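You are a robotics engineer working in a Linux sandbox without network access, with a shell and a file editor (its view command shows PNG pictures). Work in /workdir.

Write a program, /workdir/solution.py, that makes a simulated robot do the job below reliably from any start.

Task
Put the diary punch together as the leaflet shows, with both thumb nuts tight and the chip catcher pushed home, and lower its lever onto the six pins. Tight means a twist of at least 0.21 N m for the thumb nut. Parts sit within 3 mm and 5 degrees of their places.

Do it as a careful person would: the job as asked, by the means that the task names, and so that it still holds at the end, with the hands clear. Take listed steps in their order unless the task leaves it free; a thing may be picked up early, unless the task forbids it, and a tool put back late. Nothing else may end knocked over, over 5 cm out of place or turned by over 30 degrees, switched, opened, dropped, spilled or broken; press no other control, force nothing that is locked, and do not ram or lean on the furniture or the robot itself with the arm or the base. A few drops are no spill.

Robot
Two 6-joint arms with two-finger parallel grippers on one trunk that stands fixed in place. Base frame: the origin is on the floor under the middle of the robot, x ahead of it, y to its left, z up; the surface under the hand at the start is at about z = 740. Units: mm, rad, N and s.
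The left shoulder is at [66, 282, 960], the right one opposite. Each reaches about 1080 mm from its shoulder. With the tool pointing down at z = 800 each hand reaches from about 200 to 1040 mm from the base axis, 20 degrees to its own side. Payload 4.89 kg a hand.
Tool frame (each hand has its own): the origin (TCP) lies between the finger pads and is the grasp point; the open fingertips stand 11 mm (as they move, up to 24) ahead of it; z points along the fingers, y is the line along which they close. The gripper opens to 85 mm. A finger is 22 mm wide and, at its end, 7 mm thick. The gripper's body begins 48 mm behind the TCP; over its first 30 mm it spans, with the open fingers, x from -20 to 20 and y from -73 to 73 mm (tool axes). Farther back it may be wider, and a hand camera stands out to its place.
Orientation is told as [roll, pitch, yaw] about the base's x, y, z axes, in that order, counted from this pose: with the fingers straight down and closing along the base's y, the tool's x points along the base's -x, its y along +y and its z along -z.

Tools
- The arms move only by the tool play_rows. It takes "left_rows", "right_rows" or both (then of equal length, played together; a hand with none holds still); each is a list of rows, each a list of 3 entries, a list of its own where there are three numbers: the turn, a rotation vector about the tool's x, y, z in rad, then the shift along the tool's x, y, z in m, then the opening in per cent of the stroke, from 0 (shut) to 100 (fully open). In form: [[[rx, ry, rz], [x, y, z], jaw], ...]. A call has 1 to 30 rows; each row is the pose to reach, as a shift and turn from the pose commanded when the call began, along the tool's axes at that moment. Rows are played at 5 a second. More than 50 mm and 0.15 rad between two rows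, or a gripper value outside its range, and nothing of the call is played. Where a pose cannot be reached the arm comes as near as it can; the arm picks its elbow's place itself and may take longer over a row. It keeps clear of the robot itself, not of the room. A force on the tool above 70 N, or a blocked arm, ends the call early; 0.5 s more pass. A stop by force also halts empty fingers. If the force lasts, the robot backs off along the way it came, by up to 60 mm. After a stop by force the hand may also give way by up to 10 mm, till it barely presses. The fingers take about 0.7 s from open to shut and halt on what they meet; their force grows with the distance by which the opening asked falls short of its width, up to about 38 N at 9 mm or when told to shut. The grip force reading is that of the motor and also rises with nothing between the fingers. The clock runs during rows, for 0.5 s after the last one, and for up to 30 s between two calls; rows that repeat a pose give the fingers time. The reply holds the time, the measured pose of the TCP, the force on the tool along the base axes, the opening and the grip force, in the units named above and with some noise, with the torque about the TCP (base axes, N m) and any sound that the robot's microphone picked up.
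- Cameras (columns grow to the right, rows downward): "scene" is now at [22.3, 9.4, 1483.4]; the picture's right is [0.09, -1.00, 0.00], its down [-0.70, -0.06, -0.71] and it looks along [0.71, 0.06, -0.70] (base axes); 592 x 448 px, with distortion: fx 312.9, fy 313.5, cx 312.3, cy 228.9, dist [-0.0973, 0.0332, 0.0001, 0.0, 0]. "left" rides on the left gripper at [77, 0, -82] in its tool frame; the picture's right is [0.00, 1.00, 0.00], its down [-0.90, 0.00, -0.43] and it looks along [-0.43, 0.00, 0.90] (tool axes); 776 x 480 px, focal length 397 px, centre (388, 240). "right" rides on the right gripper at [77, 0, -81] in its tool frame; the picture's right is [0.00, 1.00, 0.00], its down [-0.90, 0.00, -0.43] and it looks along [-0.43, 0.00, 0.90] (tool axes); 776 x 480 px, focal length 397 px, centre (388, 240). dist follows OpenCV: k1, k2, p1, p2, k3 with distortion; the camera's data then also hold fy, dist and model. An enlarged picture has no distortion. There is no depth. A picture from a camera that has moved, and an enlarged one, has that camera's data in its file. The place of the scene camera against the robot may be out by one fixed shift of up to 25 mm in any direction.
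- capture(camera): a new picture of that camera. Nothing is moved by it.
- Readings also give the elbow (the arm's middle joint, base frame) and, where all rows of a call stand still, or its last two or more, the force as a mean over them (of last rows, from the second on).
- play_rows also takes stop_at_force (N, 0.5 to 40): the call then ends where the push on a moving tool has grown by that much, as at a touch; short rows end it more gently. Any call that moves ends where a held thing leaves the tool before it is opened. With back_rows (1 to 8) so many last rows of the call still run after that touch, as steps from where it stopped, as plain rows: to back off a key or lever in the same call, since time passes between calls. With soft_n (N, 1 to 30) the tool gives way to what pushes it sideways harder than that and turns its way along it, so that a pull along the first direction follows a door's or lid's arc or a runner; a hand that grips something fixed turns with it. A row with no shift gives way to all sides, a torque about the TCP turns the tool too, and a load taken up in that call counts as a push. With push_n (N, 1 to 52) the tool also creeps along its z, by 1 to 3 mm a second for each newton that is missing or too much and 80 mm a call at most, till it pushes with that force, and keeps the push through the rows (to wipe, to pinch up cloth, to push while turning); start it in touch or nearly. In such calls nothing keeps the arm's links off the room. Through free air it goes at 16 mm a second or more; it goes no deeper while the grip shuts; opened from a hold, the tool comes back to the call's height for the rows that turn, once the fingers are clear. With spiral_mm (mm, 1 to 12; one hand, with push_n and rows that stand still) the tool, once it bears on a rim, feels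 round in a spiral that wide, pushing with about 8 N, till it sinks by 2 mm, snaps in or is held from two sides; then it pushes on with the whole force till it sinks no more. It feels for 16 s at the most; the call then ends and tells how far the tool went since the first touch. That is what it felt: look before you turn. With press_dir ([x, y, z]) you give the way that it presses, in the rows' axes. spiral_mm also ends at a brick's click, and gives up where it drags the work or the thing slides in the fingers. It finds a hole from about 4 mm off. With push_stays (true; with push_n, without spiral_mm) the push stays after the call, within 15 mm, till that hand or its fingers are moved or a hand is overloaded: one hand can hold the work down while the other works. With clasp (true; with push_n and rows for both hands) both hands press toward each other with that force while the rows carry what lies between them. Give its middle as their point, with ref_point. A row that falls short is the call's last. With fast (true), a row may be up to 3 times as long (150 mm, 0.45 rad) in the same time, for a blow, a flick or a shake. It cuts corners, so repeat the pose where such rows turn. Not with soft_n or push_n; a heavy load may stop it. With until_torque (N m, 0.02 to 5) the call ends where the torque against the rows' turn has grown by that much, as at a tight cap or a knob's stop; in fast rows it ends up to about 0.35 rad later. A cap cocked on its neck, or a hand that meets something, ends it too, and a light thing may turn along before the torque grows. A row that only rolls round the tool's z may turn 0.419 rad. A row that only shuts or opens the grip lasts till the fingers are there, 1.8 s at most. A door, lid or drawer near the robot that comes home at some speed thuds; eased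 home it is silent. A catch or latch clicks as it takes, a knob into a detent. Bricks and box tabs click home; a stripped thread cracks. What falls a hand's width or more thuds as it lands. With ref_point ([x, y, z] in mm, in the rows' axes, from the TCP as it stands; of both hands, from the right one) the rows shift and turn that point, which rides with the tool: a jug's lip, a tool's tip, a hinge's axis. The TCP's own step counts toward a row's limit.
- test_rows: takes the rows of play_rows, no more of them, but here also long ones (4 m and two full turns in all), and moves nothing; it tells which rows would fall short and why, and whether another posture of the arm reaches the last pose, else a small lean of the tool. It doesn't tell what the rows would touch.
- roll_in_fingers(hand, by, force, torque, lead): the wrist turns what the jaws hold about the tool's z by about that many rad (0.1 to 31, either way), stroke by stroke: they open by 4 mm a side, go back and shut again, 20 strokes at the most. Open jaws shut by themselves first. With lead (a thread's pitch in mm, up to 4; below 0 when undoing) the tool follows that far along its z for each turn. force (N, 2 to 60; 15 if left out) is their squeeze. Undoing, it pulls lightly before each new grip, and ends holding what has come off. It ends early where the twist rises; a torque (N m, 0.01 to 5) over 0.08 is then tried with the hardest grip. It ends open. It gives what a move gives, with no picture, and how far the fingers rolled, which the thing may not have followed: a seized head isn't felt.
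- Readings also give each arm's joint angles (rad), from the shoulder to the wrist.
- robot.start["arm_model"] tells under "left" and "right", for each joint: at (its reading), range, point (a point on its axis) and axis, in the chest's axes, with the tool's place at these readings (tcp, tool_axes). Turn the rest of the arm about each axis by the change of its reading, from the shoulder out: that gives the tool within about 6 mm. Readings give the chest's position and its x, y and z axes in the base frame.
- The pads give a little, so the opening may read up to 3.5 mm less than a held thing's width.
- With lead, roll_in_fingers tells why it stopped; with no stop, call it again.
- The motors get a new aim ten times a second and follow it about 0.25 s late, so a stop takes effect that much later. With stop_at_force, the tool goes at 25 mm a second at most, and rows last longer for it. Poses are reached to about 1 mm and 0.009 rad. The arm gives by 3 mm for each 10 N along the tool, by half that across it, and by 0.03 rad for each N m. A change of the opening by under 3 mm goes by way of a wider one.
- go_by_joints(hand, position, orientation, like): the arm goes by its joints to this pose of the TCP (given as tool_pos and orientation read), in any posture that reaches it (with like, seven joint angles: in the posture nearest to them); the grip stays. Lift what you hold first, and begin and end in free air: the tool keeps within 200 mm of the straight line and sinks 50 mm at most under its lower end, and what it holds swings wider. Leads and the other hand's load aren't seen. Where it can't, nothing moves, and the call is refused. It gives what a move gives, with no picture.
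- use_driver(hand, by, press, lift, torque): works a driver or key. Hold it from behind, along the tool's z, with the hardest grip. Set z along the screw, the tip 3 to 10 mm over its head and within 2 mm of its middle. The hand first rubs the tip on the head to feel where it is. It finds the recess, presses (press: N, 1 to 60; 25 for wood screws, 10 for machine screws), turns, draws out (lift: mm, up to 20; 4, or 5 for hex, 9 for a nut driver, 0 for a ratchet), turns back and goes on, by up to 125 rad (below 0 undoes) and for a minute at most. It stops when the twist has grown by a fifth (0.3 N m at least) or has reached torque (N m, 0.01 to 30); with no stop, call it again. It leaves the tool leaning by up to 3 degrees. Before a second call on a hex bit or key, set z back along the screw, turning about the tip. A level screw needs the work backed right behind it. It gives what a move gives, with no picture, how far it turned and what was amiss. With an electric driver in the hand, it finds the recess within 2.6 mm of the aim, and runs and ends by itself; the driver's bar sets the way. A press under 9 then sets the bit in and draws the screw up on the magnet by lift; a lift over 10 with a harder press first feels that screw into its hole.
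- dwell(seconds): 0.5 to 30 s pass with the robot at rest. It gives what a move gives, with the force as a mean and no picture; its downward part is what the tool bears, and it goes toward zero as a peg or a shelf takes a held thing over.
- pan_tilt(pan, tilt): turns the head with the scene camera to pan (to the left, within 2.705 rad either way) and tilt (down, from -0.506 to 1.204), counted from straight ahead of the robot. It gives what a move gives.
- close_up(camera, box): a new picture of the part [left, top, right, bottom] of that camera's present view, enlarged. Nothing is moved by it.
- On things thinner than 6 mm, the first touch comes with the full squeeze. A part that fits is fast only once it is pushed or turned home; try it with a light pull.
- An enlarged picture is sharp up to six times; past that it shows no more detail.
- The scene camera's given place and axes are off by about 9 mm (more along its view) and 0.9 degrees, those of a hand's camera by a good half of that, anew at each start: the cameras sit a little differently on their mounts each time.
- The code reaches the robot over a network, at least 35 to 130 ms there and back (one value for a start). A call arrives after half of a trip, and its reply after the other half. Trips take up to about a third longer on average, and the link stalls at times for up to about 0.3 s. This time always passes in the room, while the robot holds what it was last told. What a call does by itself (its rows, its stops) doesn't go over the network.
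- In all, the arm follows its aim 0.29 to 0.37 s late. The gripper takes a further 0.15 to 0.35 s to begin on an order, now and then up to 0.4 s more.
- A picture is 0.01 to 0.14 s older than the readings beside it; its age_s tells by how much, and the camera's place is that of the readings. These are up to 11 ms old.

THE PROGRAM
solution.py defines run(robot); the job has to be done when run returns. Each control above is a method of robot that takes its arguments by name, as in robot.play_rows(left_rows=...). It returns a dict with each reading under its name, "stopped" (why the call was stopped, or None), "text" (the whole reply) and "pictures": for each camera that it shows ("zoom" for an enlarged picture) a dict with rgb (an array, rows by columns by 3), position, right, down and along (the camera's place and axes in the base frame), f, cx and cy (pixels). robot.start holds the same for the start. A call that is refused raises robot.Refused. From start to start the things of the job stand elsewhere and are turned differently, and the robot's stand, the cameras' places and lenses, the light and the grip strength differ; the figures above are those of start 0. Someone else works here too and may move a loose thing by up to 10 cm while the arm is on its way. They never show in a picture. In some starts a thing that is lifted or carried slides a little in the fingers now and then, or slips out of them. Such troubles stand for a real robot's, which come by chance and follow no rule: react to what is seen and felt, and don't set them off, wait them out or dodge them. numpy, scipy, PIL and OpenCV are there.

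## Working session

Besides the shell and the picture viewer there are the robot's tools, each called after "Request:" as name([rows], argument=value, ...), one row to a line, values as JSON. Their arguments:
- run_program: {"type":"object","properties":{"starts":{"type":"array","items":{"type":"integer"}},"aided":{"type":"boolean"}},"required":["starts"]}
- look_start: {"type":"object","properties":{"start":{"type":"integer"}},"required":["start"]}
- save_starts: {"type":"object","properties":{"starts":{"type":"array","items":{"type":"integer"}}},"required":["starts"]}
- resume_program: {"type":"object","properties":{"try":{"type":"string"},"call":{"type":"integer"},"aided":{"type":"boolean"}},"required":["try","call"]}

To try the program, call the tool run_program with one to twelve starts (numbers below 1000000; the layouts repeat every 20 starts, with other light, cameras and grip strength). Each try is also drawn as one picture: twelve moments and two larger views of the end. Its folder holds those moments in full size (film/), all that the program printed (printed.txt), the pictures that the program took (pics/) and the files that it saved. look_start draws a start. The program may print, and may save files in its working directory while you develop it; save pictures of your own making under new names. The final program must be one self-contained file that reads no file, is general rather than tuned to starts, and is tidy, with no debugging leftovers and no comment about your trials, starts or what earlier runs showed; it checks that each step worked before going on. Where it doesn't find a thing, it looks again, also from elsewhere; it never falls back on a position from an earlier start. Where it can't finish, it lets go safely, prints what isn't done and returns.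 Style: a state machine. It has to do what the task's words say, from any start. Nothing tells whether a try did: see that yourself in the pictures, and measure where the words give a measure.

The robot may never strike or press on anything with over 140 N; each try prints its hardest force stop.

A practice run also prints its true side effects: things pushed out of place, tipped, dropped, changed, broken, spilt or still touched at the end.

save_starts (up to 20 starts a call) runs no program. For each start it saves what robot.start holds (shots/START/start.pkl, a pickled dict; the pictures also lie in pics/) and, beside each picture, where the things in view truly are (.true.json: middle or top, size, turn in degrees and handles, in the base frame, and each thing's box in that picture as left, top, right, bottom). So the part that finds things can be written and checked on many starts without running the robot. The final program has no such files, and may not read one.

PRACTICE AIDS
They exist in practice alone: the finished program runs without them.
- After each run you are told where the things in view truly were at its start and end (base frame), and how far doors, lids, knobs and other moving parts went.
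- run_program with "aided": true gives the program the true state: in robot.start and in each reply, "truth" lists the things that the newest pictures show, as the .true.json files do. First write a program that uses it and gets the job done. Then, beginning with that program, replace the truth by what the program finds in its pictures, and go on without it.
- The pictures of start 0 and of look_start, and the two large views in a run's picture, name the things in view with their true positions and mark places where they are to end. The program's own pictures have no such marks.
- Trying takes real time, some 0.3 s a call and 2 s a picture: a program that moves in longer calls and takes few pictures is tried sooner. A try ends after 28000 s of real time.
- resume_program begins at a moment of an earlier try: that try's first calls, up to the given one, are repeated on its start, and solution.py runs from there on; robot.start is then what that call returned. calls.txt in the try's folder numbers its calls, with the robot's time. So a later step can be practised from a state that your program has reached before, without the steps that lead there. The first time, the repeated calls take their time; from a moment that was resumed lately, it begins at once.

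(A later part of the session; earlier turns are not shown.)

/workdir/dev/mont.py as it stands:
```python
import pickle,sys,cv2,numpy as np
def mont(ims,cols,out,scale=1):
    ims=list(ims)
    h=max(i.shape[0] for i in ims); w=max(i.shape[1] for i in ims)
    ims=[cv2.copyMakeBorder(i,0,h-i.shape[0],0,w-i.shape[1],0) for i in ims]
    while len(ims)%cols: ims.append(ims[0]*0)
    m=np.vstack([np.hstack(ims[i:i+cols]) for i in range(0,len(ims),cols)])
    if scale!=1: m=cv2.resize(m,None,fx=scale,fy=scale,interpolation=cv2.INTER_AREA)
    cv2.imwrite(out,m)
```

```bash
cd /workdir; cat runs/005_start0/printed.txt | cut -c1-230
```

```text
left t 2.7 cmd [ 700.   50. 1000.] err [ 2.4 -0.4 -0.2] [-1.  5.  1.] F [ 0.1  0.2 -1.6] w 85.3 None [0.34, 0.611, 0.0, 1.129, 1.735, 1.569, -0.443] ["left joints allow a turn about the tool's z of: [2.618, -3.491]"]
left t 5.0 cmd [815.  50. 900.] err [ 1.3 -1.1 -0.7] [-0. -2. -2.] F [ 0.3  0.3 -0.4] w 85.3 None [0.297, 0.948, 0.0, 0.796, 1.745, 1.571, -1.276] ["left joints allow a turn about the tool's z of: [1.745, -4.189]"]
left t 6.1 cmd [815.  50. 900.] err [ 1.2 -1.1 -0.8] [-0. -2. -2.] F [-0.7 -0.5 -1.1] w 85.3 None [0.297, 0.946, 0.0, 0.796, 1.745, 1.573, -1.274] ["left joints allow a turn about the tool's z of: [1.745, -4.189]"]
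left t 7.7 cmd [815.  50. 900.] err [ 1.2 -1.2 -0.8] [-0. -2. -2.] F [0.5 0.3 0.1] w 85.3 None [0.297, 0.948, 0.0, 0.796, 1.745, 1.573, -1.274] []
left t 8.8 cmd [813.8  51.2 900.8] err [ 1.2 -1.3 -0.7] [-0. -4. -4.] F [ 1.  -0.6  0.6] w 85.3 None [0.297, 0.942, 0.0, 0.803, 1.747, 1.573, -1.276] ["left joints allow a turn about the tool's z of: [1.745, -4.189]"]
    miss [ 0.  -0.1  0.1] [-0. -2. -2.]
left t 9.9 cmd [813.8  51.3 900.7] err [ 1.1 -0.5 -0.3] [-0. -1.  1.] F [ 0.3  0.2 -0.8] w 85.3 None [0.295, 0.944, 0.0, 0.798, 1.737, 1.569, -1.271] ["left joints allow a turn about the tool's z of: [1.745, -4.189]"]
    miss [-0.1  0.8  0.4] [-0.  3.  6.]
left t 11.0 cmd [813.9  50.5 900.3] err [1.  0.2 0.2] [-0.  2. -2.] F [0.1 0.2 0.3] w 85.3 None [0.295, 0.944, 0.0, 0.798, 1.738, 1.569, -1.279] ["left joints allow a turn about the tool's z of: [1.745, -4.189]"]
    miss [-0.1  0.7  0.5] [ 0.  3. -3.]
left t 12.1 cmd [814.   49.8 899.8] err [ 0.2 -0.1 -0.5] [-0. -0.  2.] F [-0.6  0.  -0.1] w 85.3 None [0.297, 0.941, 0.0, 0.81, 1.751, 1.573, -1.271] ["left joints allow a turn about the tool's z of: [1.745, -4.189]"]
    miss [-0.8 -0.3 -0.7] [ 0. -2.  4.]
left t 13.2 cmd [814.   49.8 894.8] err [0.2 0.9 0. ] [-0. -0.  2.] F [-0.3  0.3  0.2] w 85.3 None [0.295, 0.941, 0.0, 0.819, 1.761, 1.573, -1.272] ["left joints allow a turn about the tool's z of: [1.745, -4.189]"]
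left t 14.2 cmd [814.   49.8 889.8] err [0.1 0.6 0.2] [-0. -0.  2.] F [ 0.   0.4 -0.2] w 85.3 None [0.295, 0.944, 0.0, 0.826, 1.772, 1.573, -1.272] ["left joints allow a turn about the tool's z of: [1.745, -4.189]"]
left t 15.3 cmd [814.   49.8 884.8] err [0.1 0.7 0. ] [-0. -0.  2.] F [1.2 0.5 0. ] w 85.3 None [0.295, 0.948, 0.0, 0.833, 1.782, 1.573, -1.272] ["left joints allow a turn about the tool's z of: [1.745, -4.189]"]
left t 16.4 cmd [814.   49.8 879.8] err [ 0.2 -0.4 -0.1] [-0. -0.  2.] F [0.2 0.3 0.2] w 85.3 None [0.297, 0.953, 0.0, 0.836, 1.791, 1.573, -1.271] ["left joints allow a turn about the tool's z of: [1.745, -4.189]"]
left t 17.6 cmd [814.3  49.8 879.8] err [-0.  -0.4 -0.1] [-0. -0.  2.] F [0.3 0.1 0.6] w 85.3 None [0.297, 0.953, 0.0, 0.836, 1.791, 1.573, -1.271] ["left joints allow a turn about the tool's z of: [1.745, -4.189]"]
left t 18.7 cmd [814.6  49.8 879.8] err [-0.3 -0.4  0. ] [-0. -0.  2.] F [-0.4 -0.1  0.6] w 85.3 None [0.297, 0.953, 0.0, 0.836, 1.791, 1.573, -1.271] ["left joints allow a turn about the tool's z of: [1.745, -4.189]"]
left t 19.8 cmd [814.9  49.8 879.8] err [ 0.4 -0.4  0. ] [-0. -0.  2.] F [ 0.   0.3 -0.6] w 85.3 None [0.297, 0.955, 0.0, 0.831, 1.787, 1.573, -1.271] ["left joints allow a turn about the tool's z of: [1.745, -4.189]"]
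left t 20.9 cmd [815.2  49.8 879.8] err [ 0.  -0.4  0. ] [-0. -0.  2.] F [-0.6  0.1 -0.6] w 85.3 None [0.297, 0.955, 0.0, 0.831, 1.787, 1.573, -1.271] ["left joints allow a turn about the tool's z of: [1.745, -4.189]"]
left t 21.9 cmd [815.5  49.8 879.8] err [-0.3 -0.4  0. ] [-0. -0.  2.] F [ 0.1 -0.5  0.2] w 85.3 None [0.297, 0.955, 0.0, 0.831, 1.787, 1.573, -1.271] ["left joints allow a turn about the tool's z of: [1.745, -4.189]"]
left t 23.1 cmd [815.2  49.8 879.8] err [ 0.  -0.4  0. ] [-0. -0.  2.] F [ 0.1 -0.6 -0.2] w 85.3 None [0.297, 0.955, 0.0, 0.831, 1.787, 1.573, -1.271] ["left joints allow a turn about the tool's z of: [1.745, -4.189]"]
left t 24.1 cmd [814.9  49.8 879.8] err [ 0.3 -0.4  0. ] [-0. -0.  2.] F [-0.5  0.4 -0.2] w 85.3 None [0.297, 0.955, 0.0, 0.831, 1.787, 1.573, -1.271] ["left joints allow a turn about the tool's z of: [1.745, -4.189]"]
left t 25.2 cmd [814.6  49.8 879.8] err [ 0.4  0.6 -0.2] [-0. -0.  2.] F [-0.1 -0.2  0.3] w 85.3 None [0.295, 0.953, 0.0, 0.834, 1.789, 1.573, -1.272] ["left joints allow a turn about the tool's z of: [1.745, -4.189]"]
left t 26.3 cmd [814.3  49.8 879.8] err [-0.3  0.4 -0.1] [-0. -0.  2.] F [-0.8 -0.7 -0.1] w 85.3 None [0.297, 0.951, 0.0, 0.84, 1.792, 1.573, -1.272] ["left joints allow a turn about the tool's z of: [1.745, -4.189]"]
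left t 27.4 cmd [814.   49.8 879.8] err [-0.   0.5  0. ] [-0. -0.  2.] F [ 0.  -0.5  0.9] w 85.3 None [0.295, 0.951, 0.0, 0.84, 1.791, 1.573, -1.272] ["left joints allow a turn about the tool's z of: [1.745, -4.189]"]
left t 28.6 cmd [814.   50.1 879.8] err [-0.1  0.3  1.2] [-0. -0.  2.] F [ 0.7 -0.4  0.5] w 85.3 None [0.297, 0.951, 0.0, 0.838, 1.789, 1.573, -1.272] ["left joints allow a turn about the tool's z of: [1.745, -4.189]"]
left t 29.6 cmd [814.   50.4 879.8] err [ 0.1 -0.1  0. ] [-0. -0.  2.] F [ 0.6 -0.7 -0.4] w 85.3 None [0.297, 0.951, 0.0, 0.84, 1.791, 1.573, -1.272] ["left joints allow a turn about the tool's z of: [1.745, -4.189]"]
left t 30.8 cmd [814.   50.7 879.8] err [ 0.1 -0.4  0. ] [-0. -0.  2.] F [-0.2  0.4 -0.1] w 85.3 None [0.297, 0.951, 0.0, 0.84, 1.791, 1.573, -1.272] ["left joints allow a turn about the tool's z of: [1.745, -4.189]"]
left t 31.9 cmd [814.   51.  879.8] err [-0.   0.4 -0.1] [-0. -0.  2.] F [ 1.1  0.1 -0.1] w 85.3 None [0.295, 0.949, 0.0, 0.841, 1.792, 1.573, -1.272] ["left joints allow a turn about the tool's z of: [1.745, -4.189]"]
left t 33.0 cmd [814.   50.7 879.8] err [-0.   0.7 -0.1] [-0. -0.  2.] F [-0.5 -0.8  0.4] w 85.3 None [0.295, 0.949, 0.0, 0.841, 1.792, 1.573, -1.272] ["left joints allow a turn about the tool's z of: [1.745, -4.189]"]
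left t 34.0 cmd [814.   50.4 879.8] err [-0.   1.  -0.1] [-0. -0.  2.] F [-1.2  0.2  0.2] w 85.3 None [0.295, 0.949, 0.0, 0.841, 1.792, 1.573, -1.272] ["left joints allow a turn about the tool's z of: [1.745, -4.189]"]
left t 35.1 cmd [814.   50.1 879.8] err [ 0.1 -0.   0.9] [-0. -0.  2.] F [-0.2 -0.2 -1.9] w 85.3 None [0.297, 0.951, 0.0, 0.838, 1.789, 1.573, -1.272] ["left joints allow a turn about the tool's z of: [1.745, -4.189]"]
left t 36.2 cmd [814.   49.8 879.8] err [0.1 0.3 0.9] [-0. -0.  2.] F [ 0.6  0.5 -0.4] w 85.3 None [0.297, 0.949, 0.0, 0.838, 1.789, 1.573, -1.272] ["left joints allow a turn about the tool's z of: [1.745, -4.189]"]
left t 37.4 cmd [814.   49.8 899.8] err [-1.   1.5  1.5] [-0. -0.  2.] F [-0.5 -0.2 -0.1] w 85.3 None [0.295, 0.934, 0.0, 0.817, 1.752, 1.573, -1.272] ["left joints allow a turn about the tool's z of: [1.745, -4.189]"]
left t 38.5 cmd [814.   49.8 879.8] err [-1.4  0.4  1. ] [-0. -0.  2.] F [0.9 0.5 0.4] w 85.3 None [0.297, 0.948, 0.0, 0.841, 1.791, 1.573, -1.271] ["left joints allow a turn about the tool's z of: [1.745, -4.189]"]
left t 39.6 cmd [814.   49.8 899.8] err [-0.6 -0.8  0.4] [-0. -0.  2.] F [ 0.5 -0.4  0.5] w 85.3 None [0.297, 0.937, 0.0, 0.81, 1.751, 1.573, -1.271] ["left joints allow a turn about the tool's z of: [1.745, -4.189]"]
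left t 40.7 cmd [814.   49.8 879.8] err [-0.5 -1.   1.2] [-0. -0.  2.] F [ 0.1 -0.4 -0.4] w 85.3 None [0.297, 0.951, 0.0, 0.836, 1.789, 1.573, -1.271] ["left joints allow a turn about the tool's z of: [1.745, -4.189]"]
left t 43.0 cmd [ 700.   50. 1000.] err [-0.1 -0.3 -0.6] [ 4. -4.  0.] F [-0.1  0.1  0.4] w 85.3 None [0.344, 0.602, 0.0, 1.145, 1.749, 1.576, -0.442] ["left joints allow a turn about the tool's z of: [2.618, -3.491]"]
left t 46.1 cmd [ 600.   401.2 1000. ] err [-1.6  0.9  0.1] [ 0.  2. -4.] F [-0.3  0.1  0.1] w 85.3 None [-0.218, 0.131, 0.0, 1.801, 1.932, 1.571, -0.22] ["left joints allow a turn about the tool's z of: [2.793, -3.142]"]
right t 49.0 cmd [ 700.   50. 1000.] err [-2.1  0.7  1.1] [ 1. -4. -5.] F [ 0.   0.3 -0.4] w 85.1 None [0.466, 0.75, 0.0, 0.892, 1.646, 1.571, -0.314] ["right joints allow a turn about the tool's z of: [3.316, -2.618]"]
right t 51.3 cmd [815.  50. 900.] err [0.3 0.3 0.2] [-4.  4. -1.] F [-1.  -0.3  0.1] w 85.1 None [0.407, 1.155, 0.0, 0.386, 1.538, 1.573, -1.166] ["right joints allow a turn about the tool's z of: [4.189, -1.745]"]
right t 52.4 cmd [815.  50. 900.] err [0.2 0.4 0.5] [-4.  2. -1.] F [ 0.4  0.  -0.3] w 85.1 None [0.407, 1.155, 0.0, 0.387, 1.539, 1.573, -1.164] ["right joints allow a turn about the tool's z of: [4.189, -1.745]"]
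right t 54.0 cmd [815.  50. 900.] err [0.2 0.4 0.5] [-4.  2. -1.] F [-0.6  0.9  0. ] w 85.1 None [0.407, 1.155, 0.0, 0.387, 1.539, 1.573, -1.164] []
right t 55.0 cmd [814.8  49.6 899.5] err [0.4 0.6 0.9] [ 1. -3. -1.] F [0.4 0.9 0.1] w 85.1 None [0.405, 1.136, 0.0, 0.426, 1.571, 1.567, -1.166] ["right joints allow a turn about the tool's z of: [4.189, -1.745]"]
    miss [0.2 0.2 0.4] [ 5. -5.  0.]
right t 56.2 cmd [814.6  49.4 899.1] err [0.1 0.1 0.6] [-2. -1. -0.] F [ 0.4  0.3 -0.6] w 85.1 None [0.407, 1.15, 0.0, 0.4, 1.546, 1.573, -1.164] ["right joints allow a turn about the tool's z of: [4.189, -1.745]"]
    miss [-0.3 -0.5 -0.3] [-3.  2.  0.]
right t 57.3 cmd [814.9  49.9 899.4] err [-0.2 -0.4  0.3] [-5.  3. -0.] F [-0.4  0.   0.2] w 85.1 None [0.407, 1.15, 0.0, 0.4, 1.546, 1.573, -1.164] ["right joints allow a turn about the tool's z of: [4.189, -1.745]"]
    miss [-0.3 -0.5 -0.3] [-3.  4.  0.]
right t 58.4 cmd [815.2  50.4 899.7] err [0.6 0.1 0.6] [ 2. -2. -0.] F [0.2 0.5 0.3] w 85.1 None [0.405, 1.14, 0.0, 0.421, 1.567, 1.566, -1.166] ["right joints allow a turn about the tool's z of: [4.189, -1.745]"]
    miss [0.8 0.5 0.3] [ 7. -5.  0.]
right t 59.5 cmd [815.2  50.4 894.7] err [0.6 0.  0.3] [ 2. -2. -0.] F [ 0.2 -0.1 -0.3] w 85.1 None [0.405, 1.14, 0.0, 0.435, 1.581, 1.566, -1.166] ["right joints allow a turn about the tool's z of: [4.189, -1.745]"]
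right t 60.6 cmd [815.2  50.4 889.7] err [0.6 0.2 0.2] [ 2. -2. -0.] F [-0.7 -0.1  0.5] w 85.1 None [0.405, 1.14, 0.0, 0.447, 1.593, 1.566, -1.166] ["right joints allow a turn about the tool's z of: [4.189, -1.745]"]
right t 61.7 cmd [815.2  50.4 884.7] err [0.7 0.2 0.2] [ 2. -2. -0.] F [-1.   0.4  0.6] w 85.1 None [0.405, 1.141, 0.0, 0.459, 1.607, 1.566, -1.166] ["right joints allow a turn about the tool's z of: [4.189, -1.745]"]
right t 62.8 cmd [815.2  50.4 879.7] err [0.6 0.2 0.1] [ 2. -2. -0.] F [-0.4  0.1 -0.2] w 85.1 None [0.405, 1.141, 0.0, 0.469, 1.62, 1.566, -1.166] ["right joints allow a turn about the tool's z of: [4.189, -1.745]"]
right t 63.9 cmd [815.5  50.4 879.7] err [0.3 0.2 0.1] [ 2. -2. -0.] F [ 0.4 -0.7 -0.5] w 85.1 None [0.405, 1.141, 0.0, 0.469, 1.62, 1.566, -1.166] ["right joints allow a turn about the tool's z of: [4.189, -1.745]"]
right t 65.0 cmd [815.8  50.4 879.7] err [ 1.   0.2 -0.2] [ 2. -2. -0.] F [-0.4  0.3  0. ] w 85.1 None [0.405, 1.147, 0.0, 0.461, 1.614, 1.566, -1.166] ["right joints allow a turn about the tool's z of: [4.189, -1.745]"]
right t 66.1 cmd [816.1  50.4 879.7] err [ 0.7  0.3 -0.1] [ 2. -2. -0.] F [ 0.4 -0.8  0.1] w 85.1 None [0.405, 1.147, 0.0, 0.461, 1.614, 1.566, -1.166] ["right joints allow a turn about the tool's z of: [4.189, -1.745]"]
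right t 67.2 cmd [816.4  50.4 879.7] err [1.3 0.2 0.1] [ 2. -2. -0.] F [-0.1  0.2 -0.2] w 85.1 None [0.403, 1.152, 0.0, 0.45, 1.609, 1.566, -1.168] ["right joints allow a turn about the tool's z of: [4.189, -1.745]"]
right t 68.3 cmd [816.7  50.4 879.7] err [1.  0.3 0.1] [ 2. -2. -0.] F [ 0.7 -0.2 -0.4] w 85.1 None [0.403, 1.152, 0.0, 0.45, 1.609, 1.566, -1.168] ["right joints allow a turn about the tool's z of: [4.189, -1.745]"]
right t 69.4 cmd [816.4  50.4 879.7] err [0.4 0.4 0.2] [ 2. -2. -0.] F [ 0.  -0.4  0.5] w 85.1 None [0.405, 1.147, 0.0, 0.461, 1.614, 1.566, -1.166] ["right joints allow a turn about the tool's z of: [4.189, -1.745]"]
right t 70.5 cmd [816.1  50.4 879.7] err [0.8 0.3 0.1] [ 2. -2. -0.] F [-0.1  0.9 -0.3] w 85.1 None [0.405, 1.147, 0.0, 0.461, 1.614, 1.566, -1.166] ["right joints allow a turn about the tool's z of: [4.189, -1.745]"]
right t 71.6 cmd [815.8  50.4 879.7] err [1.1 0.3 0.1] [ 2. -2. -0.] F [ 0.  -0.5 -0.5] w 85.1 None [0.405, 1.147, 0.0, 0.461, 1.614, 1.566, -1.166] ["right joints allow a turn about the tool's z of: [4.189, -1.745]"]
right t 72.7 cmd [815.5  50.4 879.7] err [1.4 0.3 0.1] [ 2. -2. -0.] F [ 0.  -1.2 -0.1] w 85.1 None [0.405, 1.147, 0.0, 0.461, 1.614, 1.566, -1.166] ["right joints allow a turn about the tool's z of: [4.189, -1.745]"]
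right t 73.8 cmd [815.2  50.4 879.7] err [0.5 0.3 0.1] [ 2. -2. -0.] F [-0.3 -0.2  0.2] w 85.1 None [0.405, 1.141, 0.0, 0.469, 1.62, 1.566, -1.166] ["right joints allow a turn about the tool's z of: [4.189, -1.745]"]
right t 74.9 cmd [815.2  50.7 879.7] err [0.5 0.  0.1] [ 2. -2. -0.] F [-0.3  0.  -0.2] w 85.1 None [0.405, 1.141, 0.0, 0.469, 1.618, 1.566, -1.166] ["right joints allow a turn about the tool's z of: [4.189, -1.745]"]
right t 76.0 cmd [815.2  51.  879.7] err [ 0.5 -0.3  0.1] [ 2. -2. -0.] F [-0.4 -0.3  0.1] w 85.1 None [0.405, 1.141, 0.0, 0.469, 1.618, 1.566, -1.166] ["right joints allow a turn about the tool's z of: [4.189, -1.745]"]
right t 77.1 cmd [815.2  51.3 879.7] err [0.5 0.4 0. ] [ 2. -2. -0.] F [ 0.3 -0.6  0.1] w 85.1 None [0.405, 1.145, 0.0, 0.464, 1.616, 1.566, -1.166] ["right joints allow a turn about the tool's z of: [4.189, -1.745]"]
right t 78.2 cmd [815.2  51.6 879.7] err [0.6 0.1 0. ] [ 2. -2. -0.] F [-0.9 -0.1 -0.3] w 85.1 None [0.405, 1.145, 0.0, 0.464, 1.616, 1.566, -1.166] ["right joints allow a turn about the tool's z of: [4.189, -1.745]"]
right t 79.3 cmd [815.2  51.3 879.7] err [0.6 0.3 0. ] [ 2. -2. -0.] F [-0.6  0.8  0.5] w 85.1 None [0.405, 1.145, 0.0, 0.464, 1.616, 1.566, -1.166] ["right joints allow a turn about the tool's z of: [4.189, -1.745]"]
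right t 80.4 cmd [815.2  51.  879.7] err [0.6 0.6 0. ] [ 2. -2. -0.] F [0.  0.1 0.3] w 85.1 None [0.405, 1.145, 0.0, 0.464, 1.616, 1.566, -1.166] ["right joints allow a turn about the tool's z of: [4.189, -1.745]"]
right t 81.5 cmd [815.2  50.7 879.7] err [ 0.5 -0.1  0.1] [ 2. -2. -0.] F [-0.2  0.1  0. ] w 85.1 None [0.405, 1.141, 0.0, 0.469, 1.618, 1.566, -1.166] ["right joints allow a turn about the tool's z of: [4.189, -1.745]"]
right t 82.6 cmd [815.2  50.4 879.7] err [0.5 0.3 0.1] [ 2. -2. -0.] F [ 0.   0.4 -1. ] w 85.1 None [0.405, 1.141, 0.0, 0.469, 1.618, 1.566, -1.166] ["right joints allow a turn about the tool's z of: [4.189, -1.745]"]
right t 83.7 cmd [815.2  50.4 899.7] err [1.3 0.2 0.4] [ 2. -2. -0.] F [-0.5  1.  -0.5] w 85.1 None [0.405, 1.143, 0.0, 0.414, 1.566, 1.566, -1.166] ["right joints allow a turn about the tool's z of: [4.189, -1.745]"]
right t 84.8 cmd [815.2  50.4 879.7] err [ 0.6 -0.1  0.9] [ 2. -2. -0.] F [-0.1 -0.2  0.6] w 85.1 None [0.405, 1.141, 0.0, 0.469, 1.618, 1.566, -1.166] ["right joints allow a turn about the tool's z of: [4.189, -1.745]"]
right t 85.8 cmd [815.2  50.4 899.7] err [ 0.4  0.2 -0.5] [ 2. -2. -0.] F [ 1.   0.1 -0.6] w 85.1 None [0.405, 1.138, 0.0, 0.426, 1.573, 1.566, -1.166] ["right joints allow a turn about the tool's z of: [4.189, -1.745]"]
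right t 87.0 cmd [815.2  50.4 879.7] err [ 0.7 -0.4 -0.3] [ 2. -2. -0.] F [ 0.3 -0.1  0.3] w 85.1 None [0.405, 1.141, 0.0, 0.471, 1.62, 1.566, -1.166] ["right joints allow a turn about the tool's z of: [4.189, -1.745]"]
right t 89.2 cmd [ 700.   50. 1000.] err [ 1.5  0.4 -0.1] [1. 4. 1.] F [0.1 0.4 0.1] w 85.1 None [0.463, 0.763, 0.0, 0.873, 1.632, 1.567, -0.323] ["right joints allow a turn about the tool's z of: [3.316, -2.618]"]
right t 92.3 cmd [ 600.  -306.4 1000. ] err [ 0.1  0.  -0.2] [ 3.  4. -4.] F [ 0.9  0.4 -0.8] w 85.1 None [-0.04, 0.162, 0.0, 1.766, 1.927, 1.567, -0.037] ["right joints allow a turn about the tool's z of: [2.967, -2.967]"]
```

```bash
cd /workdir; cat > dev/lib1.py <<'E'
import numpy as np, cv2, pickle
from scipy.spatial.transform import Rotation as Rot
np.set_printoptions(suppress=True,precision=1)
R0=np.diag([-1.,1,-1])
def ori(r=0,p=0,y=0): return Rot.from_euler('xyz',[r,p,y]).as_matrix()@R0
STD=('t:','left_','right_','chest','head','left joints','right joints')
LOG=[]
class A:
    def __init__(s,robot,h):
        s.r=robot; s.h=h; s.upd(robot.start); s.jaw=100 if s.w>80 else s.w/0.85; s.sync()
        if robot.start[h+'_grasp_force']>5: s.jaw=0
    def sync(s): s.cp=s.p.copy(); s.cR=s.R.copy(); s.n=1
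    def upd(s,r):
        s.last=r; s.p=np.array(r[s.h+'_tool_pos']); s.R=ori(*r[s.h+'_orientation']); s.w=r[s.h+'_width']; s.f=np.array(r[s.h+'_force']); s.m=np.array(r[s.h+'_moment'])
    def go(s,p=None,R=None,jaw=None,step=35,rs=0.12,hold=1,tag='',**kw):
        p=s.cp if p is None else np.array(p,float); R=s.cR if R is None else R
        if jaw is not None: s.jaw=jaw/0.85
        d=s.cR.T@(p-s.cp); w=Rot.from_matrix(s.cR.T@R).as_rotvec()
        n=int(max(1,np.ceil(np.linalg.norm(d)/step),np.ceil(np.linalg.norm(w)/rs)))
        rows=[[list(w*k/n),list(d*k/n/1000),min(100,s.jaw)] for k in list(range(1,n+1))+[n]*hold]
        r=s.r.play_rows(**{s.h+'_rows':rows},**kw); s.upd(r); s.cp=p; s.cR=R
        s.show(tag,p)
        if r['stopped'] or 'push_n' in kw or 'soft_n' in kw: s.sync()
        else:
            s.n+=1; g=max(0.15,1/s.n)
            s.cp=s.cp+g*(s.p-s.cp); s.cR=Rot.from_rotvec(g*Rot.from_matrix(s.R@s.cR.T).as_rotvec()).as_matrix()@s.cR
        return r
    def show(s,tag='',p=None):
        r=s.last
        print(s.h[0],tag,'t',r['t'],'p',s.p,'err',s.p-p if p is not None else '',r[s.h+'_orientation'],'F',s.f,'M',r[s.h+'_moment'],'w',s.w,r[s.h+'_grasp_force'],r['stopped'] or '',' | '.join(l for l in r['text'].split('\n') if not l.startswith(STD)))
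    def cap(s,name,box=None,cam=None):
        r=s.r.capture(camera=cam or s.h) if box is None else s.r.close_up(camera=cam or s.h,box=box)
        LOG.append((name,list(r['pictures'].values())[0]))
        pickle.dump(LOG,open('log.pkl','wb'))
        return r
    def truth(s,name):
        r=s.r.capture(camera='scene')
        print('TRUTH',[(t['centre'],t.get('yaw'),t.get('tilt'),t.get('now')) for t in r.get('truth',[]) if name in t['name']])
E
cat dev/lib1.py > solution.py; cat >> solution.py <<'E'
def run(robot):
    L=A(robot,'left'); Rr=A(robot,'right')
    yaw=np.radians(1); pit=-0.3
    c=np.array([644,289,740.]); ux=np.array([np.cos(yaw),np.sin(yaw),0])
    R=ori(0,pit,yaw); tip=c+ux*(-22-14)+[0,0,6]
    g=tip-R[:,2]*24
    L.go(g+[0,0,60],R,jaw=40); L.cap('pre')
    L.go(g,R,step=20,stop_at_force=8); L.go(jaw=0,tag='grip'); L.cap('held')
    L.go(g+[0,0,60],R); L.cap('lifted'); L.truth('catch')
    R=ori(0,pit,0)
    def at(xback,z): return np.array([xback-66-14,50,z+6])-R[:,2]*24
    L.go(at(755,800),R); L.cap('over')
    L.go(at(755,750),R,step=20)
    L.go(at(755,742),R,step=3,stop_at_force=3,tag='touch'); L.cap('down'); z=L.p[2]
    p=at(790,746); p[2]=z+1.5
    L.go(at(755,746)*[1,1,0]+[0,0,z+1.5],R)
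    L.go(p,R,step=5,stop_at_force=8,tag='in'); L.cap('in')
    p[0]+=60
    L.go(p,R,step=5,stop_at_force=15,tag='home'); L.cap('home'); L.truth('catch')
    L.go(jaw=35); L.go(L.p+[-20,0,80]); L.truth('catch')
    # die plate
    for name,c,yaw,zb in (('die',[890,290,752],0,776),('guide',[807,318.6,740],np.radians(-3.4),785)):
        R=ori(0,0,yaw-np.pi/2); up=24+(1 if name=='die' else 5)
        g=np.array(c)+[0,0,up]
        L.go(g+[0,0,100],R,jaw=48); L.cap('pre')
        L.go(g,R,step=20,stop_at_force=8); L.go(jaw=0,tag='grip'); L.cap('held'); g=L.p.copy(); up=g[2]-c[2]; off=g-c
        L.go(g+[0,0,100],R); L.cap('lifted'); L.truth(name)
        R=ori(0,0,-np.pi/2)
        L.go([815,200,830+up],R); 
        L.go([815+0,50+off[1],830+up],R); L.cap('over')
        L.go([815,50+off[1],816+up],R,step=5); L.cap('near')
        L.go([815,50+off[1],zb-3+up],R,step=4,stop_at_force=6,tag='down'); L.cap('down'); L.truth(name)
        if L.p[2]>zb+up+3:
            L.go(push_n=10,spiral_mm=3,tag='spiral'); L.cap('spiral'); L.truth(name)
        L.go(jaw=40); L.go(L.p+[0,0,100]); L.truth(name); L.cap('after')
E
```

```text
(no output)
```

Request:
run_program(starts=[0], aided=true)

```text
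start 0: the program ran to its end; ended at 71 s after 62 calls; force stops 0; side effects: none; picture: runs/006_start0/film.png
truly, at the start (base frame, mm): chip catcher middle [644.0, 289.0, 750.0], turned -89.0 degrees; die plate middle [890.0, 290.0, 756.0], turned -90.0 degrees; pin guide middle [807.0, 318.0, 750.0], turned -93.0 degrees; punch pin middle [810.0, -130.0, 768.0], turned -90.0 degrees; punch pin middle [810.0, -170.0, 768.0], turned -90.0 degrees; punch pin middle [810.0, -210.0, 768.0], turned -90.0 degrees; punch pin middle [860.0, -130.0, 768.0], turned -90.0 degrees; punch pin middle [860.0, -170.0, 768.0], turned -90.0 degrees; punch pin middle [860.0, -210.0, 768.0], turned -90.0 degrees; thumb nut middle [725.0, -141.0, 749.0], turned -58.0 degrees; thumb nut middle [635.0, -128.0, 749.0], turned -127.0 degrees
truly, at the end (base frame, mm): chip catcher middle [796.0, 50.0, 756.0], turned -90.0 degrees; die plate middle [815.0, 50.0, 780.0], turned -90.0 degrees; pin guide middle [816.0, 49.0, 795.0], turned -90.0 degrees; punch pin middle [810.0, -130.0, 768.0], turned -90.0 degrees; punch pin middle [810.0, -170.0, 768.0], turned -90.0 degrees; punch pin middle [810.0, -210.0, 768.0], turned -90.0 degrees; punch pin middle [860.0, -130.0, 768.0], turned -90.0 degrees; punch pin middle [860.0, -170.0, 768.0], turned -90.0 degrees; punch pin middle [860.0, -210.0, 768.0], turned -90.0 degrees; thumb nut middle [725.0, -141.0, 749.0], turned -58.0 degrees; thumb nut middle [635.0, -128.0, 749.0], turned -127.0 degrees; diary punch lever middle [940.0, 50.0, 927.0], turned to 125.0 degrees (shut 0.0, open 125.0); leaflet middle [1046.0, -256.0, 873.0], turned -97.0 degrees
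truly, parts that move: diary punch lever turns from 0 (shut) to 125 (open) degrees: 125 at the start, 125 to 125 on the way, 125 at the end
0.0, -1.572] F [-0.4 -0.4 -1.6] M [0.09, -0.01, -0.03] w 30.0 38.3 stopped in row 12 (left hand): the force on the tool changed by as much as was asked; the commanded pose now lies on the row's line, as far along as the tool got stopped in row 12 (left hand): the force on the tool changed by as much as was asked; the commanded pose now lies on the row's line, as far along as the tool got
TRUTH [([815.0, 50.0, 781.0], -90.0, 0, None)]
l  t 46.7 p [815.3  49.4 801.4] err [-0.1  0.1  0. ] [-0.001, 0.0, -1.572] F [ 0.2 -0.5 -0.7] M [-0.02, 0.0, -0.01] w 39.4 0.0  
l  t 48.2 p [814.6  49.2 900.1] err [-0.7 -0.2 -1.3] [-0.001, 0.0, -1.572] F [ 0.9 -0.9 -1. ] M [-0.01, 0.03, 0.0] w 39.4 0.0  
TRUTH [([815.0, 50.0, 780.0], -90.0, 0, None)]
l  t 50.9 p [806.7 319.  869. ] err [-0.3  0.4  0. ] [0.002, -0.002, -1.63] F [ 1.3 -0.4  0. ] M [0.01, 0.0, -0.01] w 47.4 0.2  
l  t 55.9 p [807.5 318.1 768. ] err [ 0.5 -0.5 -1. ] [0.002, 0.0, -1.63] F [ 1.   0.1 -0.4] M [-0.01, 0.01, 0.01] w 47.4 0.1  
l grip t 57.5 p [807.4 318.1 768. ] err [ 0.3 -0.4 -0.8] [0.002, 0.0, -1.63] F [0.1 0.8 0.1] M [-0.03, -0.02, -0.02] w 30.1 38.0  
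l  t 59.1 p [808.8 317.4 868.9] err [ 1.4 -0.7  0.9] [0.0, 0.0, -1.63] F [-0.3  0.1 -2.3] M [0.03, 0.0, -0.03] w 30.1 37.6  
TRUTH [([809.0, 317.0, 851.0], -93.0, 0, None)]
l  t 61.2 p [814.8 200.8 858.4] err [-0.2  0.8  0.4] [-0.002, 0.001, -1.569] F [-0.4  0.  -2. ] M [-0.01, 0.01, -0.01] w 30.1 37.7  
l  t 63.1 p [814.6  47.2 857.1] err [-0.4 -2.3 -0.9] [-0.003, 0.002, -1.567] F [-0.9 -0.9 -2.7] M [0.01, 0.03, 0.01] w 30.1 37.3  
l  t 64.7 p [816.1  48.6 844.5] err [ 1.1 -0.9  0.5] [-0.002, 0.002, -1.567] F [-0.4  0.5 -3.4] M [0.01, 0.03, 0.0] w 30.1 37.8  
l down t 67.4 p [815.5  49.7 815.3] err [0.5 0.2 5.3] [-0.003, 0.002, -1.567] F [ 0.  -0.2 -2.4] M [-0.02, -0.03, 0.0] w 30.1 38.0 stopped in row 10 (left hand): the force on the tool changed by as much as was asked; the commanded pose now lies on the row's line, as far along as the tool got stopped in row 10 (left hand): the force on the tool changed by as much as was asked; the commanded pose now lies on the row's line, as far along as the tool got
TRUTH [([816.0, 49.0, 795.0], -90.0, 0, None)]
l  t 69.1 p [815.5  49.7 815.3] err [0. 0. 0.] [-0.004, 0.002, -1.569] F [ 0.7 -0.4 -0.2] M [-0.01, 0.01, 0.0] w 39.6 0.0  
l  t 70.6 p [814.4  49.1 914.8] err [-1.1 -0.6 -0.5] [-0.004, 0.002, -1.569] F [-0.1  0.4  0.4] M [0.02, 0.01, -0.01] w 39.6 0.0  
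TRUTH [([816.0, 49.0, 795.0], -90.0, 0, None)]
```

```bash
cd /workdir; sed -i "s/,r\['stopped'\] or '',/,/" dev/lib1.py; head -32 runs/006_start0/printed.txt | sed 's/stopped in row \([0-9]*\).*changed.*/STOP \1/' | cut -c1-220; cat > dev/show.py <<'E'
import sys; sys.path.insert(0,'/workdir/dev')
from mont import *
log=pickle.load(open(sys.argv[1],'rb'))
print(list(enumerate(n for n,p in log)))
idx=[int(a) for a in sys.argv[2].split(',')] if len(sys.argv)>2 and sys.argv[2]!='all' else range(len(log))
ims=[]
for i in idx:
    n,p=log[i]; im=p['rgb'][:,:,::-1].copy()
    if im.shape[1]==776: im=cv2.rotate(im,1)
    cv2.putText(im,'%d %s'%(i,n),(5,25),0,0.8,(0,255,255),2); ims.append(im)
cols=int(sys.argv[3]) if len(sys.argv)>3 else 3
mont(ims,cols,'/tmp/m.png',min(1,1600/(776*cols)))
E
python3 dev/show.py runs/006_start0/log.pkl 0,2,4,6,7,9,10,11,12,15,16,17,18,19,20
```

```text
l  t 2.4 p [602.1 288.2 828.9] err [ 1.2 -0.  -0. ] [0.002, -0.304, 0.018] F [ 0.   0.1 -1.5] M [-0.02, 0.0, 0.01] w 40.2 0.2  
l  t 5.8 p [600.2 287.  770.1] err [-0.7 -1.2  1.2] [0.002, -0.304, 0.018] F [-0.6  0.1 -0.2] M [-0.01, -0.03, 0.01] w 40.2 0.0  
l grip t 7.5 p [600.3 287.  770.1] err [-0.4 -0.8  0.8] [0.002, -0.295, 0.017] F [ 0.9  0.8 -0.3] M [-0.02, 0.0, 0.0] w 18.3 37.5  
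l  t 8.8 p [600.8 287.2 829.4] err [-0.1 -1.   0.5] [0.002, -0.294, 0.017] F [-0.7 -0.6 -0.9] M [0.01, -0.01, 0.05] w 18.3 37.8  
TRUTH [([645.0, 288.0, 809.0], -89.0, 0, None)]
l  t 11.5 p [665.8  50.1 828.2] err [-2.1  0.1 -0.7] [-0.003, -0.297, 0.004] F [ 0.7  0.4 -0.2] M [0.01, 0.03, -0.03] w 18.3 37.8  
l  t 13.1 p [668.6  50.7 778.5] err [ 0.7  0.7 -0.4] [-0.003, -0.297, 0.002] F [ 0.1  1.2 -0.5] M [0.03, -0.01, -0.01] w 18.3 37.5  
l touch t 14.2 p [668.6  50.3 776.5] err [0.7 0.3 5.6] [-0.002, -0.299, 0.002] F [-0.2 -0.3  1. ] M [0.05, 0.0, -0.04] w 18.3 38.0 STOP 3
l  t 15.4 p [667.7  50.4 777.8] err [-0.2  0.4 -0.2] [-0.003, -0.297, 0.003] F [ 0.2 -0.3 -0.5] M [0.02, 0.01, -0.01] w 18.3 38.0  
l in t 17.9 p [701.9  50.8 778.3] err [-1.   0.8  0.3] [-0.002, -0.304, -0.005] F [ 0.5  0.  -0.3] M [-0.01, -0.01, 0.02] w 18.3 38.0  
l home t 21.4 p [751.9  49.6 778. ] err [-11.   -0.4   0. ] [0.0, -0.291, -0.003] F [-0.8  0.5  0.4] M [0.02, 0.04, 0.03] w 18.3 37.9 STOP 14
TRUTH [([796.0, 50.0, 758.0], -90.0, 0, None)]
l  t 23.0 p [751.9  49.6 778.1] err [0.  0.  0.1] [0.0, -0.29, -0.003] F [ 0.6 -0.3 -0.8] M [0.03, 0.04, 0.01] w 34.7 0.1  
l  t 24.5 p [731.5  49.2 859.1] err [-0.4 -0.4  1. ] [0.0, -0.29, -0.003] F [-1.1  0.1  0.3] M [0.01, 0.01, 0.01] w 34.7 0.2  
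TRUTH [([796.0, 50.0, 756.0], -90.0, 0, None)]
l  t 28.3 p [891.4 290.9 877. ] err [1.4 0.9 0. ] [-0.001, -0.002, -1.572] F [-0.5  0.2  0.6] M [0.0, 0.03, -0.01] w 48.1 0.1  
l  t 33.2 p [890.7 289.1 777.1] err [ 0.7 -0.9  0.1] [-0.001, 0.0, -1.572] F [-0.5  0.4 -0.2] M [0.01, 0.04, -0.01] w 48.1 0.1  
l grip t 34.9 p [889.6 289.  777.2] err [-0.5 -0.8  0.2] [-0.001, -0.002, -1.572] F [-0.5  0.   0.9] M [-0.21, -0.05, -0.05] w 30.0 37.6  
l  t 36.5 p [891.2 288.5 876.6] err [ 1.6 -0.5 -0.6] [-0.001, -0.002, -1.572] F [ 0.1 -0.1 -3.9] M [0.03, -0.01, 0.02] w 30.0 38.2  
TRUTH [([891.0, 289.0, 856.0], -90.0, 0, None)]
l  t 38.3 p [816.7 200.7 853.6] err [ 1.7  0.7 -1.6] [-0.001, -0.002, -1.572] F [-0.7 -0.5 -4.1] M [0.01, -0.01, 0.01] w 30.0 38.2  
l  t 40.2 p [814.5  46.4 854.3] err [-0.5 -2.6 -0.9] [-0.001, 0.0, -1.572] F [-0.2  0.5 -3.6] M [0.02, 0.0, 0.01] w 30.0 37.7  
l  t 41.8 p [815.1  49.5 841.1] err [ 0.1  0.5 -0.1] [-0.001, 0.0, -1.572] F [ 0.2  1.4 -4.4] M [-0.03, 0.0, -0.02] w 30.0 37.3  
l down t 45.0 p [815.4  49.3 801.4] err [0.4 0.3 3.2] [-0.001, 0.0, -1.572] F [-0.4 -0.4 -1.6] M [0.09, -0.01, -0.03] w 30.0 38.3 STOP 12
TRUTH [([815.0, 50.0, 781.0], -90.0, 0, None)]
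l  t 46.7 p [815.3  49.4 801.4] err [-0.1  0.1  0. ] [-0.001, 0.0, -1.572] F [ 0.2 -0.5 -0.7] M [-0.02, 0.0, -0.01] w 39.4 0.0  
l  t 48.2 p [814.6  49.2 900.1] err [-0.7 -0.2 -1.3] [-0.001, 0.0, -1.572] F [ 0.9 -0.9 -1. ] M [-0.01, 0.03, 0.0] w 39.4 0.0  
TRUTH [([815.0, 50.0, 780.0], -90.0, 0, None)]
l  t 50.9 p [806.7 319.  869. ] err [-0.3  0.4  0. ] [0.002, -0.002, -1.63] F [ 1.3 -0.4  0. ] M [0.01, 0.0, -0.01] w 47.4 0.2  
l  t 55.9 p [807.5 318.1 768. ] err [ 0.5 -0.5 -1. ] [0.002, 0.0, -1.63] F [ 1.   0.1 -0.4] M [-0.01, 0.01, 0.01] w 47.4 0.1  
l grip t 57.5 p [807.4 318.1 768. ] err [ 0.3 -0.4 -0.8] [0.002, 0.0, -1.63] F [0.1 0.8 0.1] M [-0.03, -0.02, -0.02] w 30.1 38.0  
l  t 59.1 p [808.8 317.4 868.9] err [ 1.4 -0.7  0.9] [0.0, 0.0, -1.63] F [-0.3  0.1 -2.3] M [0.03, 0.0, -0.03] w 30.1 37.6  
[(0, 'pre'), (1, 'held'), (2, 'lifted'), (3, 'over'), (4, 'down'), (5, 'in'), (6, 'home'), (7, 'pre'), (8, 'held'), (9, 'lifted'), (10, 'over'), (11, 'near'), (12, 'down'), (13, 'after'), (14, 'pre'), (15, 'held'), (16, 'lifted'), (17, 'over'), (18, 'near'), (19, 'down'), (20, 'after')]
```

View /tmp/m.png

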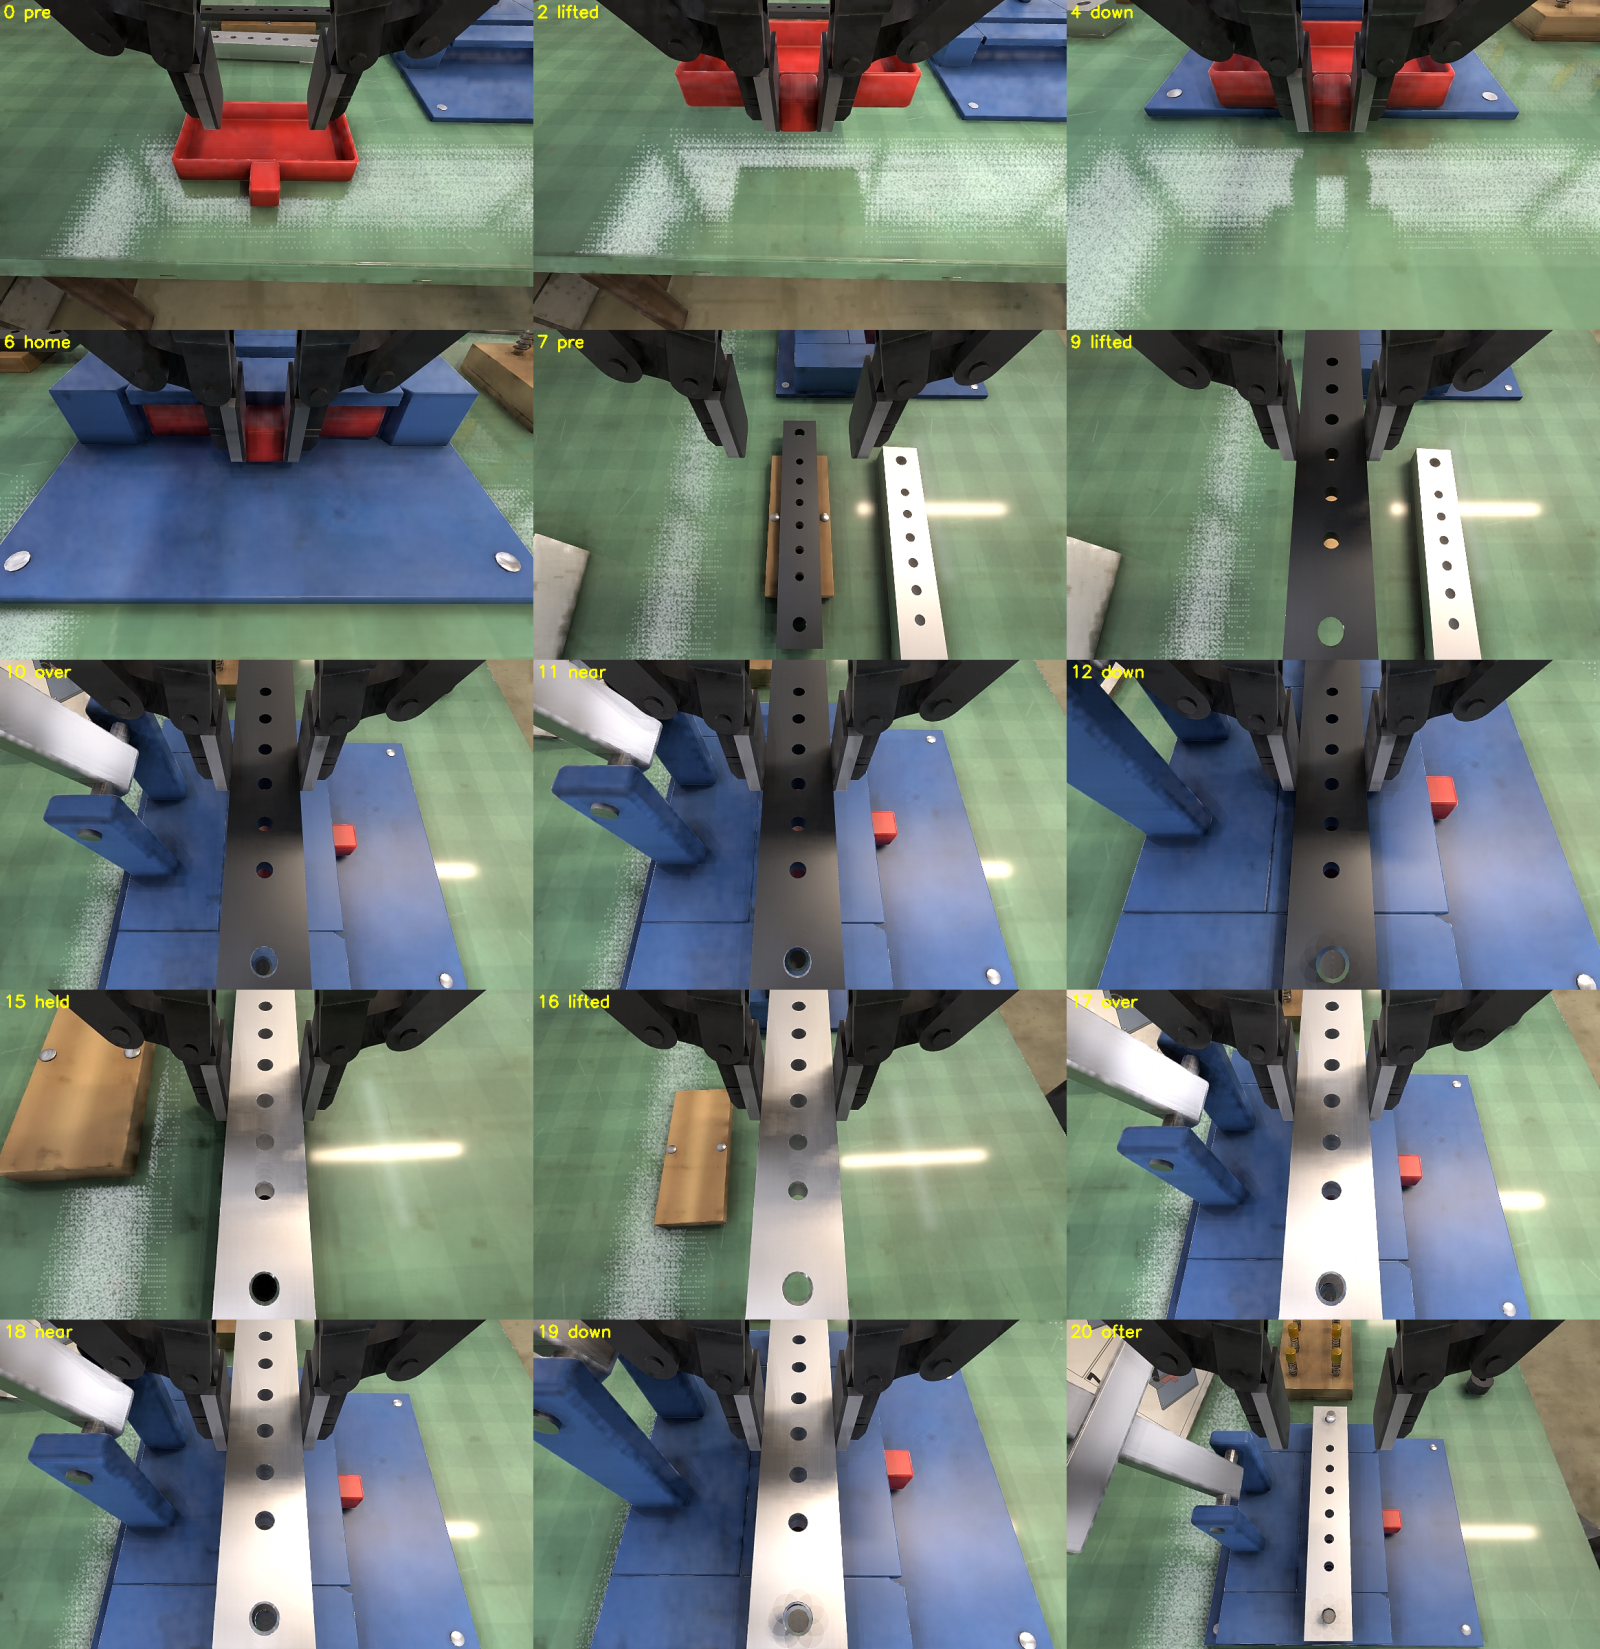

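```bash
cd /workdir; tail -2 runs/006_start0/calls.txt; cat dev/lib1.py > solution.py; cat >> solution.py <<'E'
def run(robot):
    L=A(robot,'left'); Rr=A(robot,'right')
    L.go([700,300,950],ori(),jaw=85)
    for a,c,stud in ((L,[635,-128],[815,128]),(Rr,[725,-141],[815,-28])):
        if a is L: Rr.go([600,-450,1050])
        R=ori()
        g=np.array([*c,740+24+5])
        a.go([680,c[1]*0.5,930],R,jaw=45); a.go(g+[0,0,70],R,hold=2); a.cap('pre')
        a.go(g,R,step=20,hold=2); a.go(jaw=0,tag='grip'); a.cap('held'); up=a.p[2]-740
        a.go(g+[0,0,110],R); a.cap('lifted'); a.truth('nut')
        a.go([*stud,840+up],R,hold=2); a.go([*stud,817+up],R,step=10,hold=2); a.cap('near')
        a.go([*stud,804+up],R,step=3,stop_at_force=4,tag='down'); a.truth('nut')
        for k in range(3):
            r=robot.roll_in_fingers(hand=a.h,by=25,force=15,torque=0.3,lead=1.25); a.upd(r); a.sync(); a.jaw=a.w/0.85; a.show('roll'); a.truth('nut'); a.cap('rolled')
            if 'twist' in r['text']: break
        a.go(a.p+[0,0,80],jaw=45); a.cap('after')
        a.go([650,300 if a is L else -250,950],ori())
E
```

```text
61 70.6 s capture
62 70.7 s capture
```

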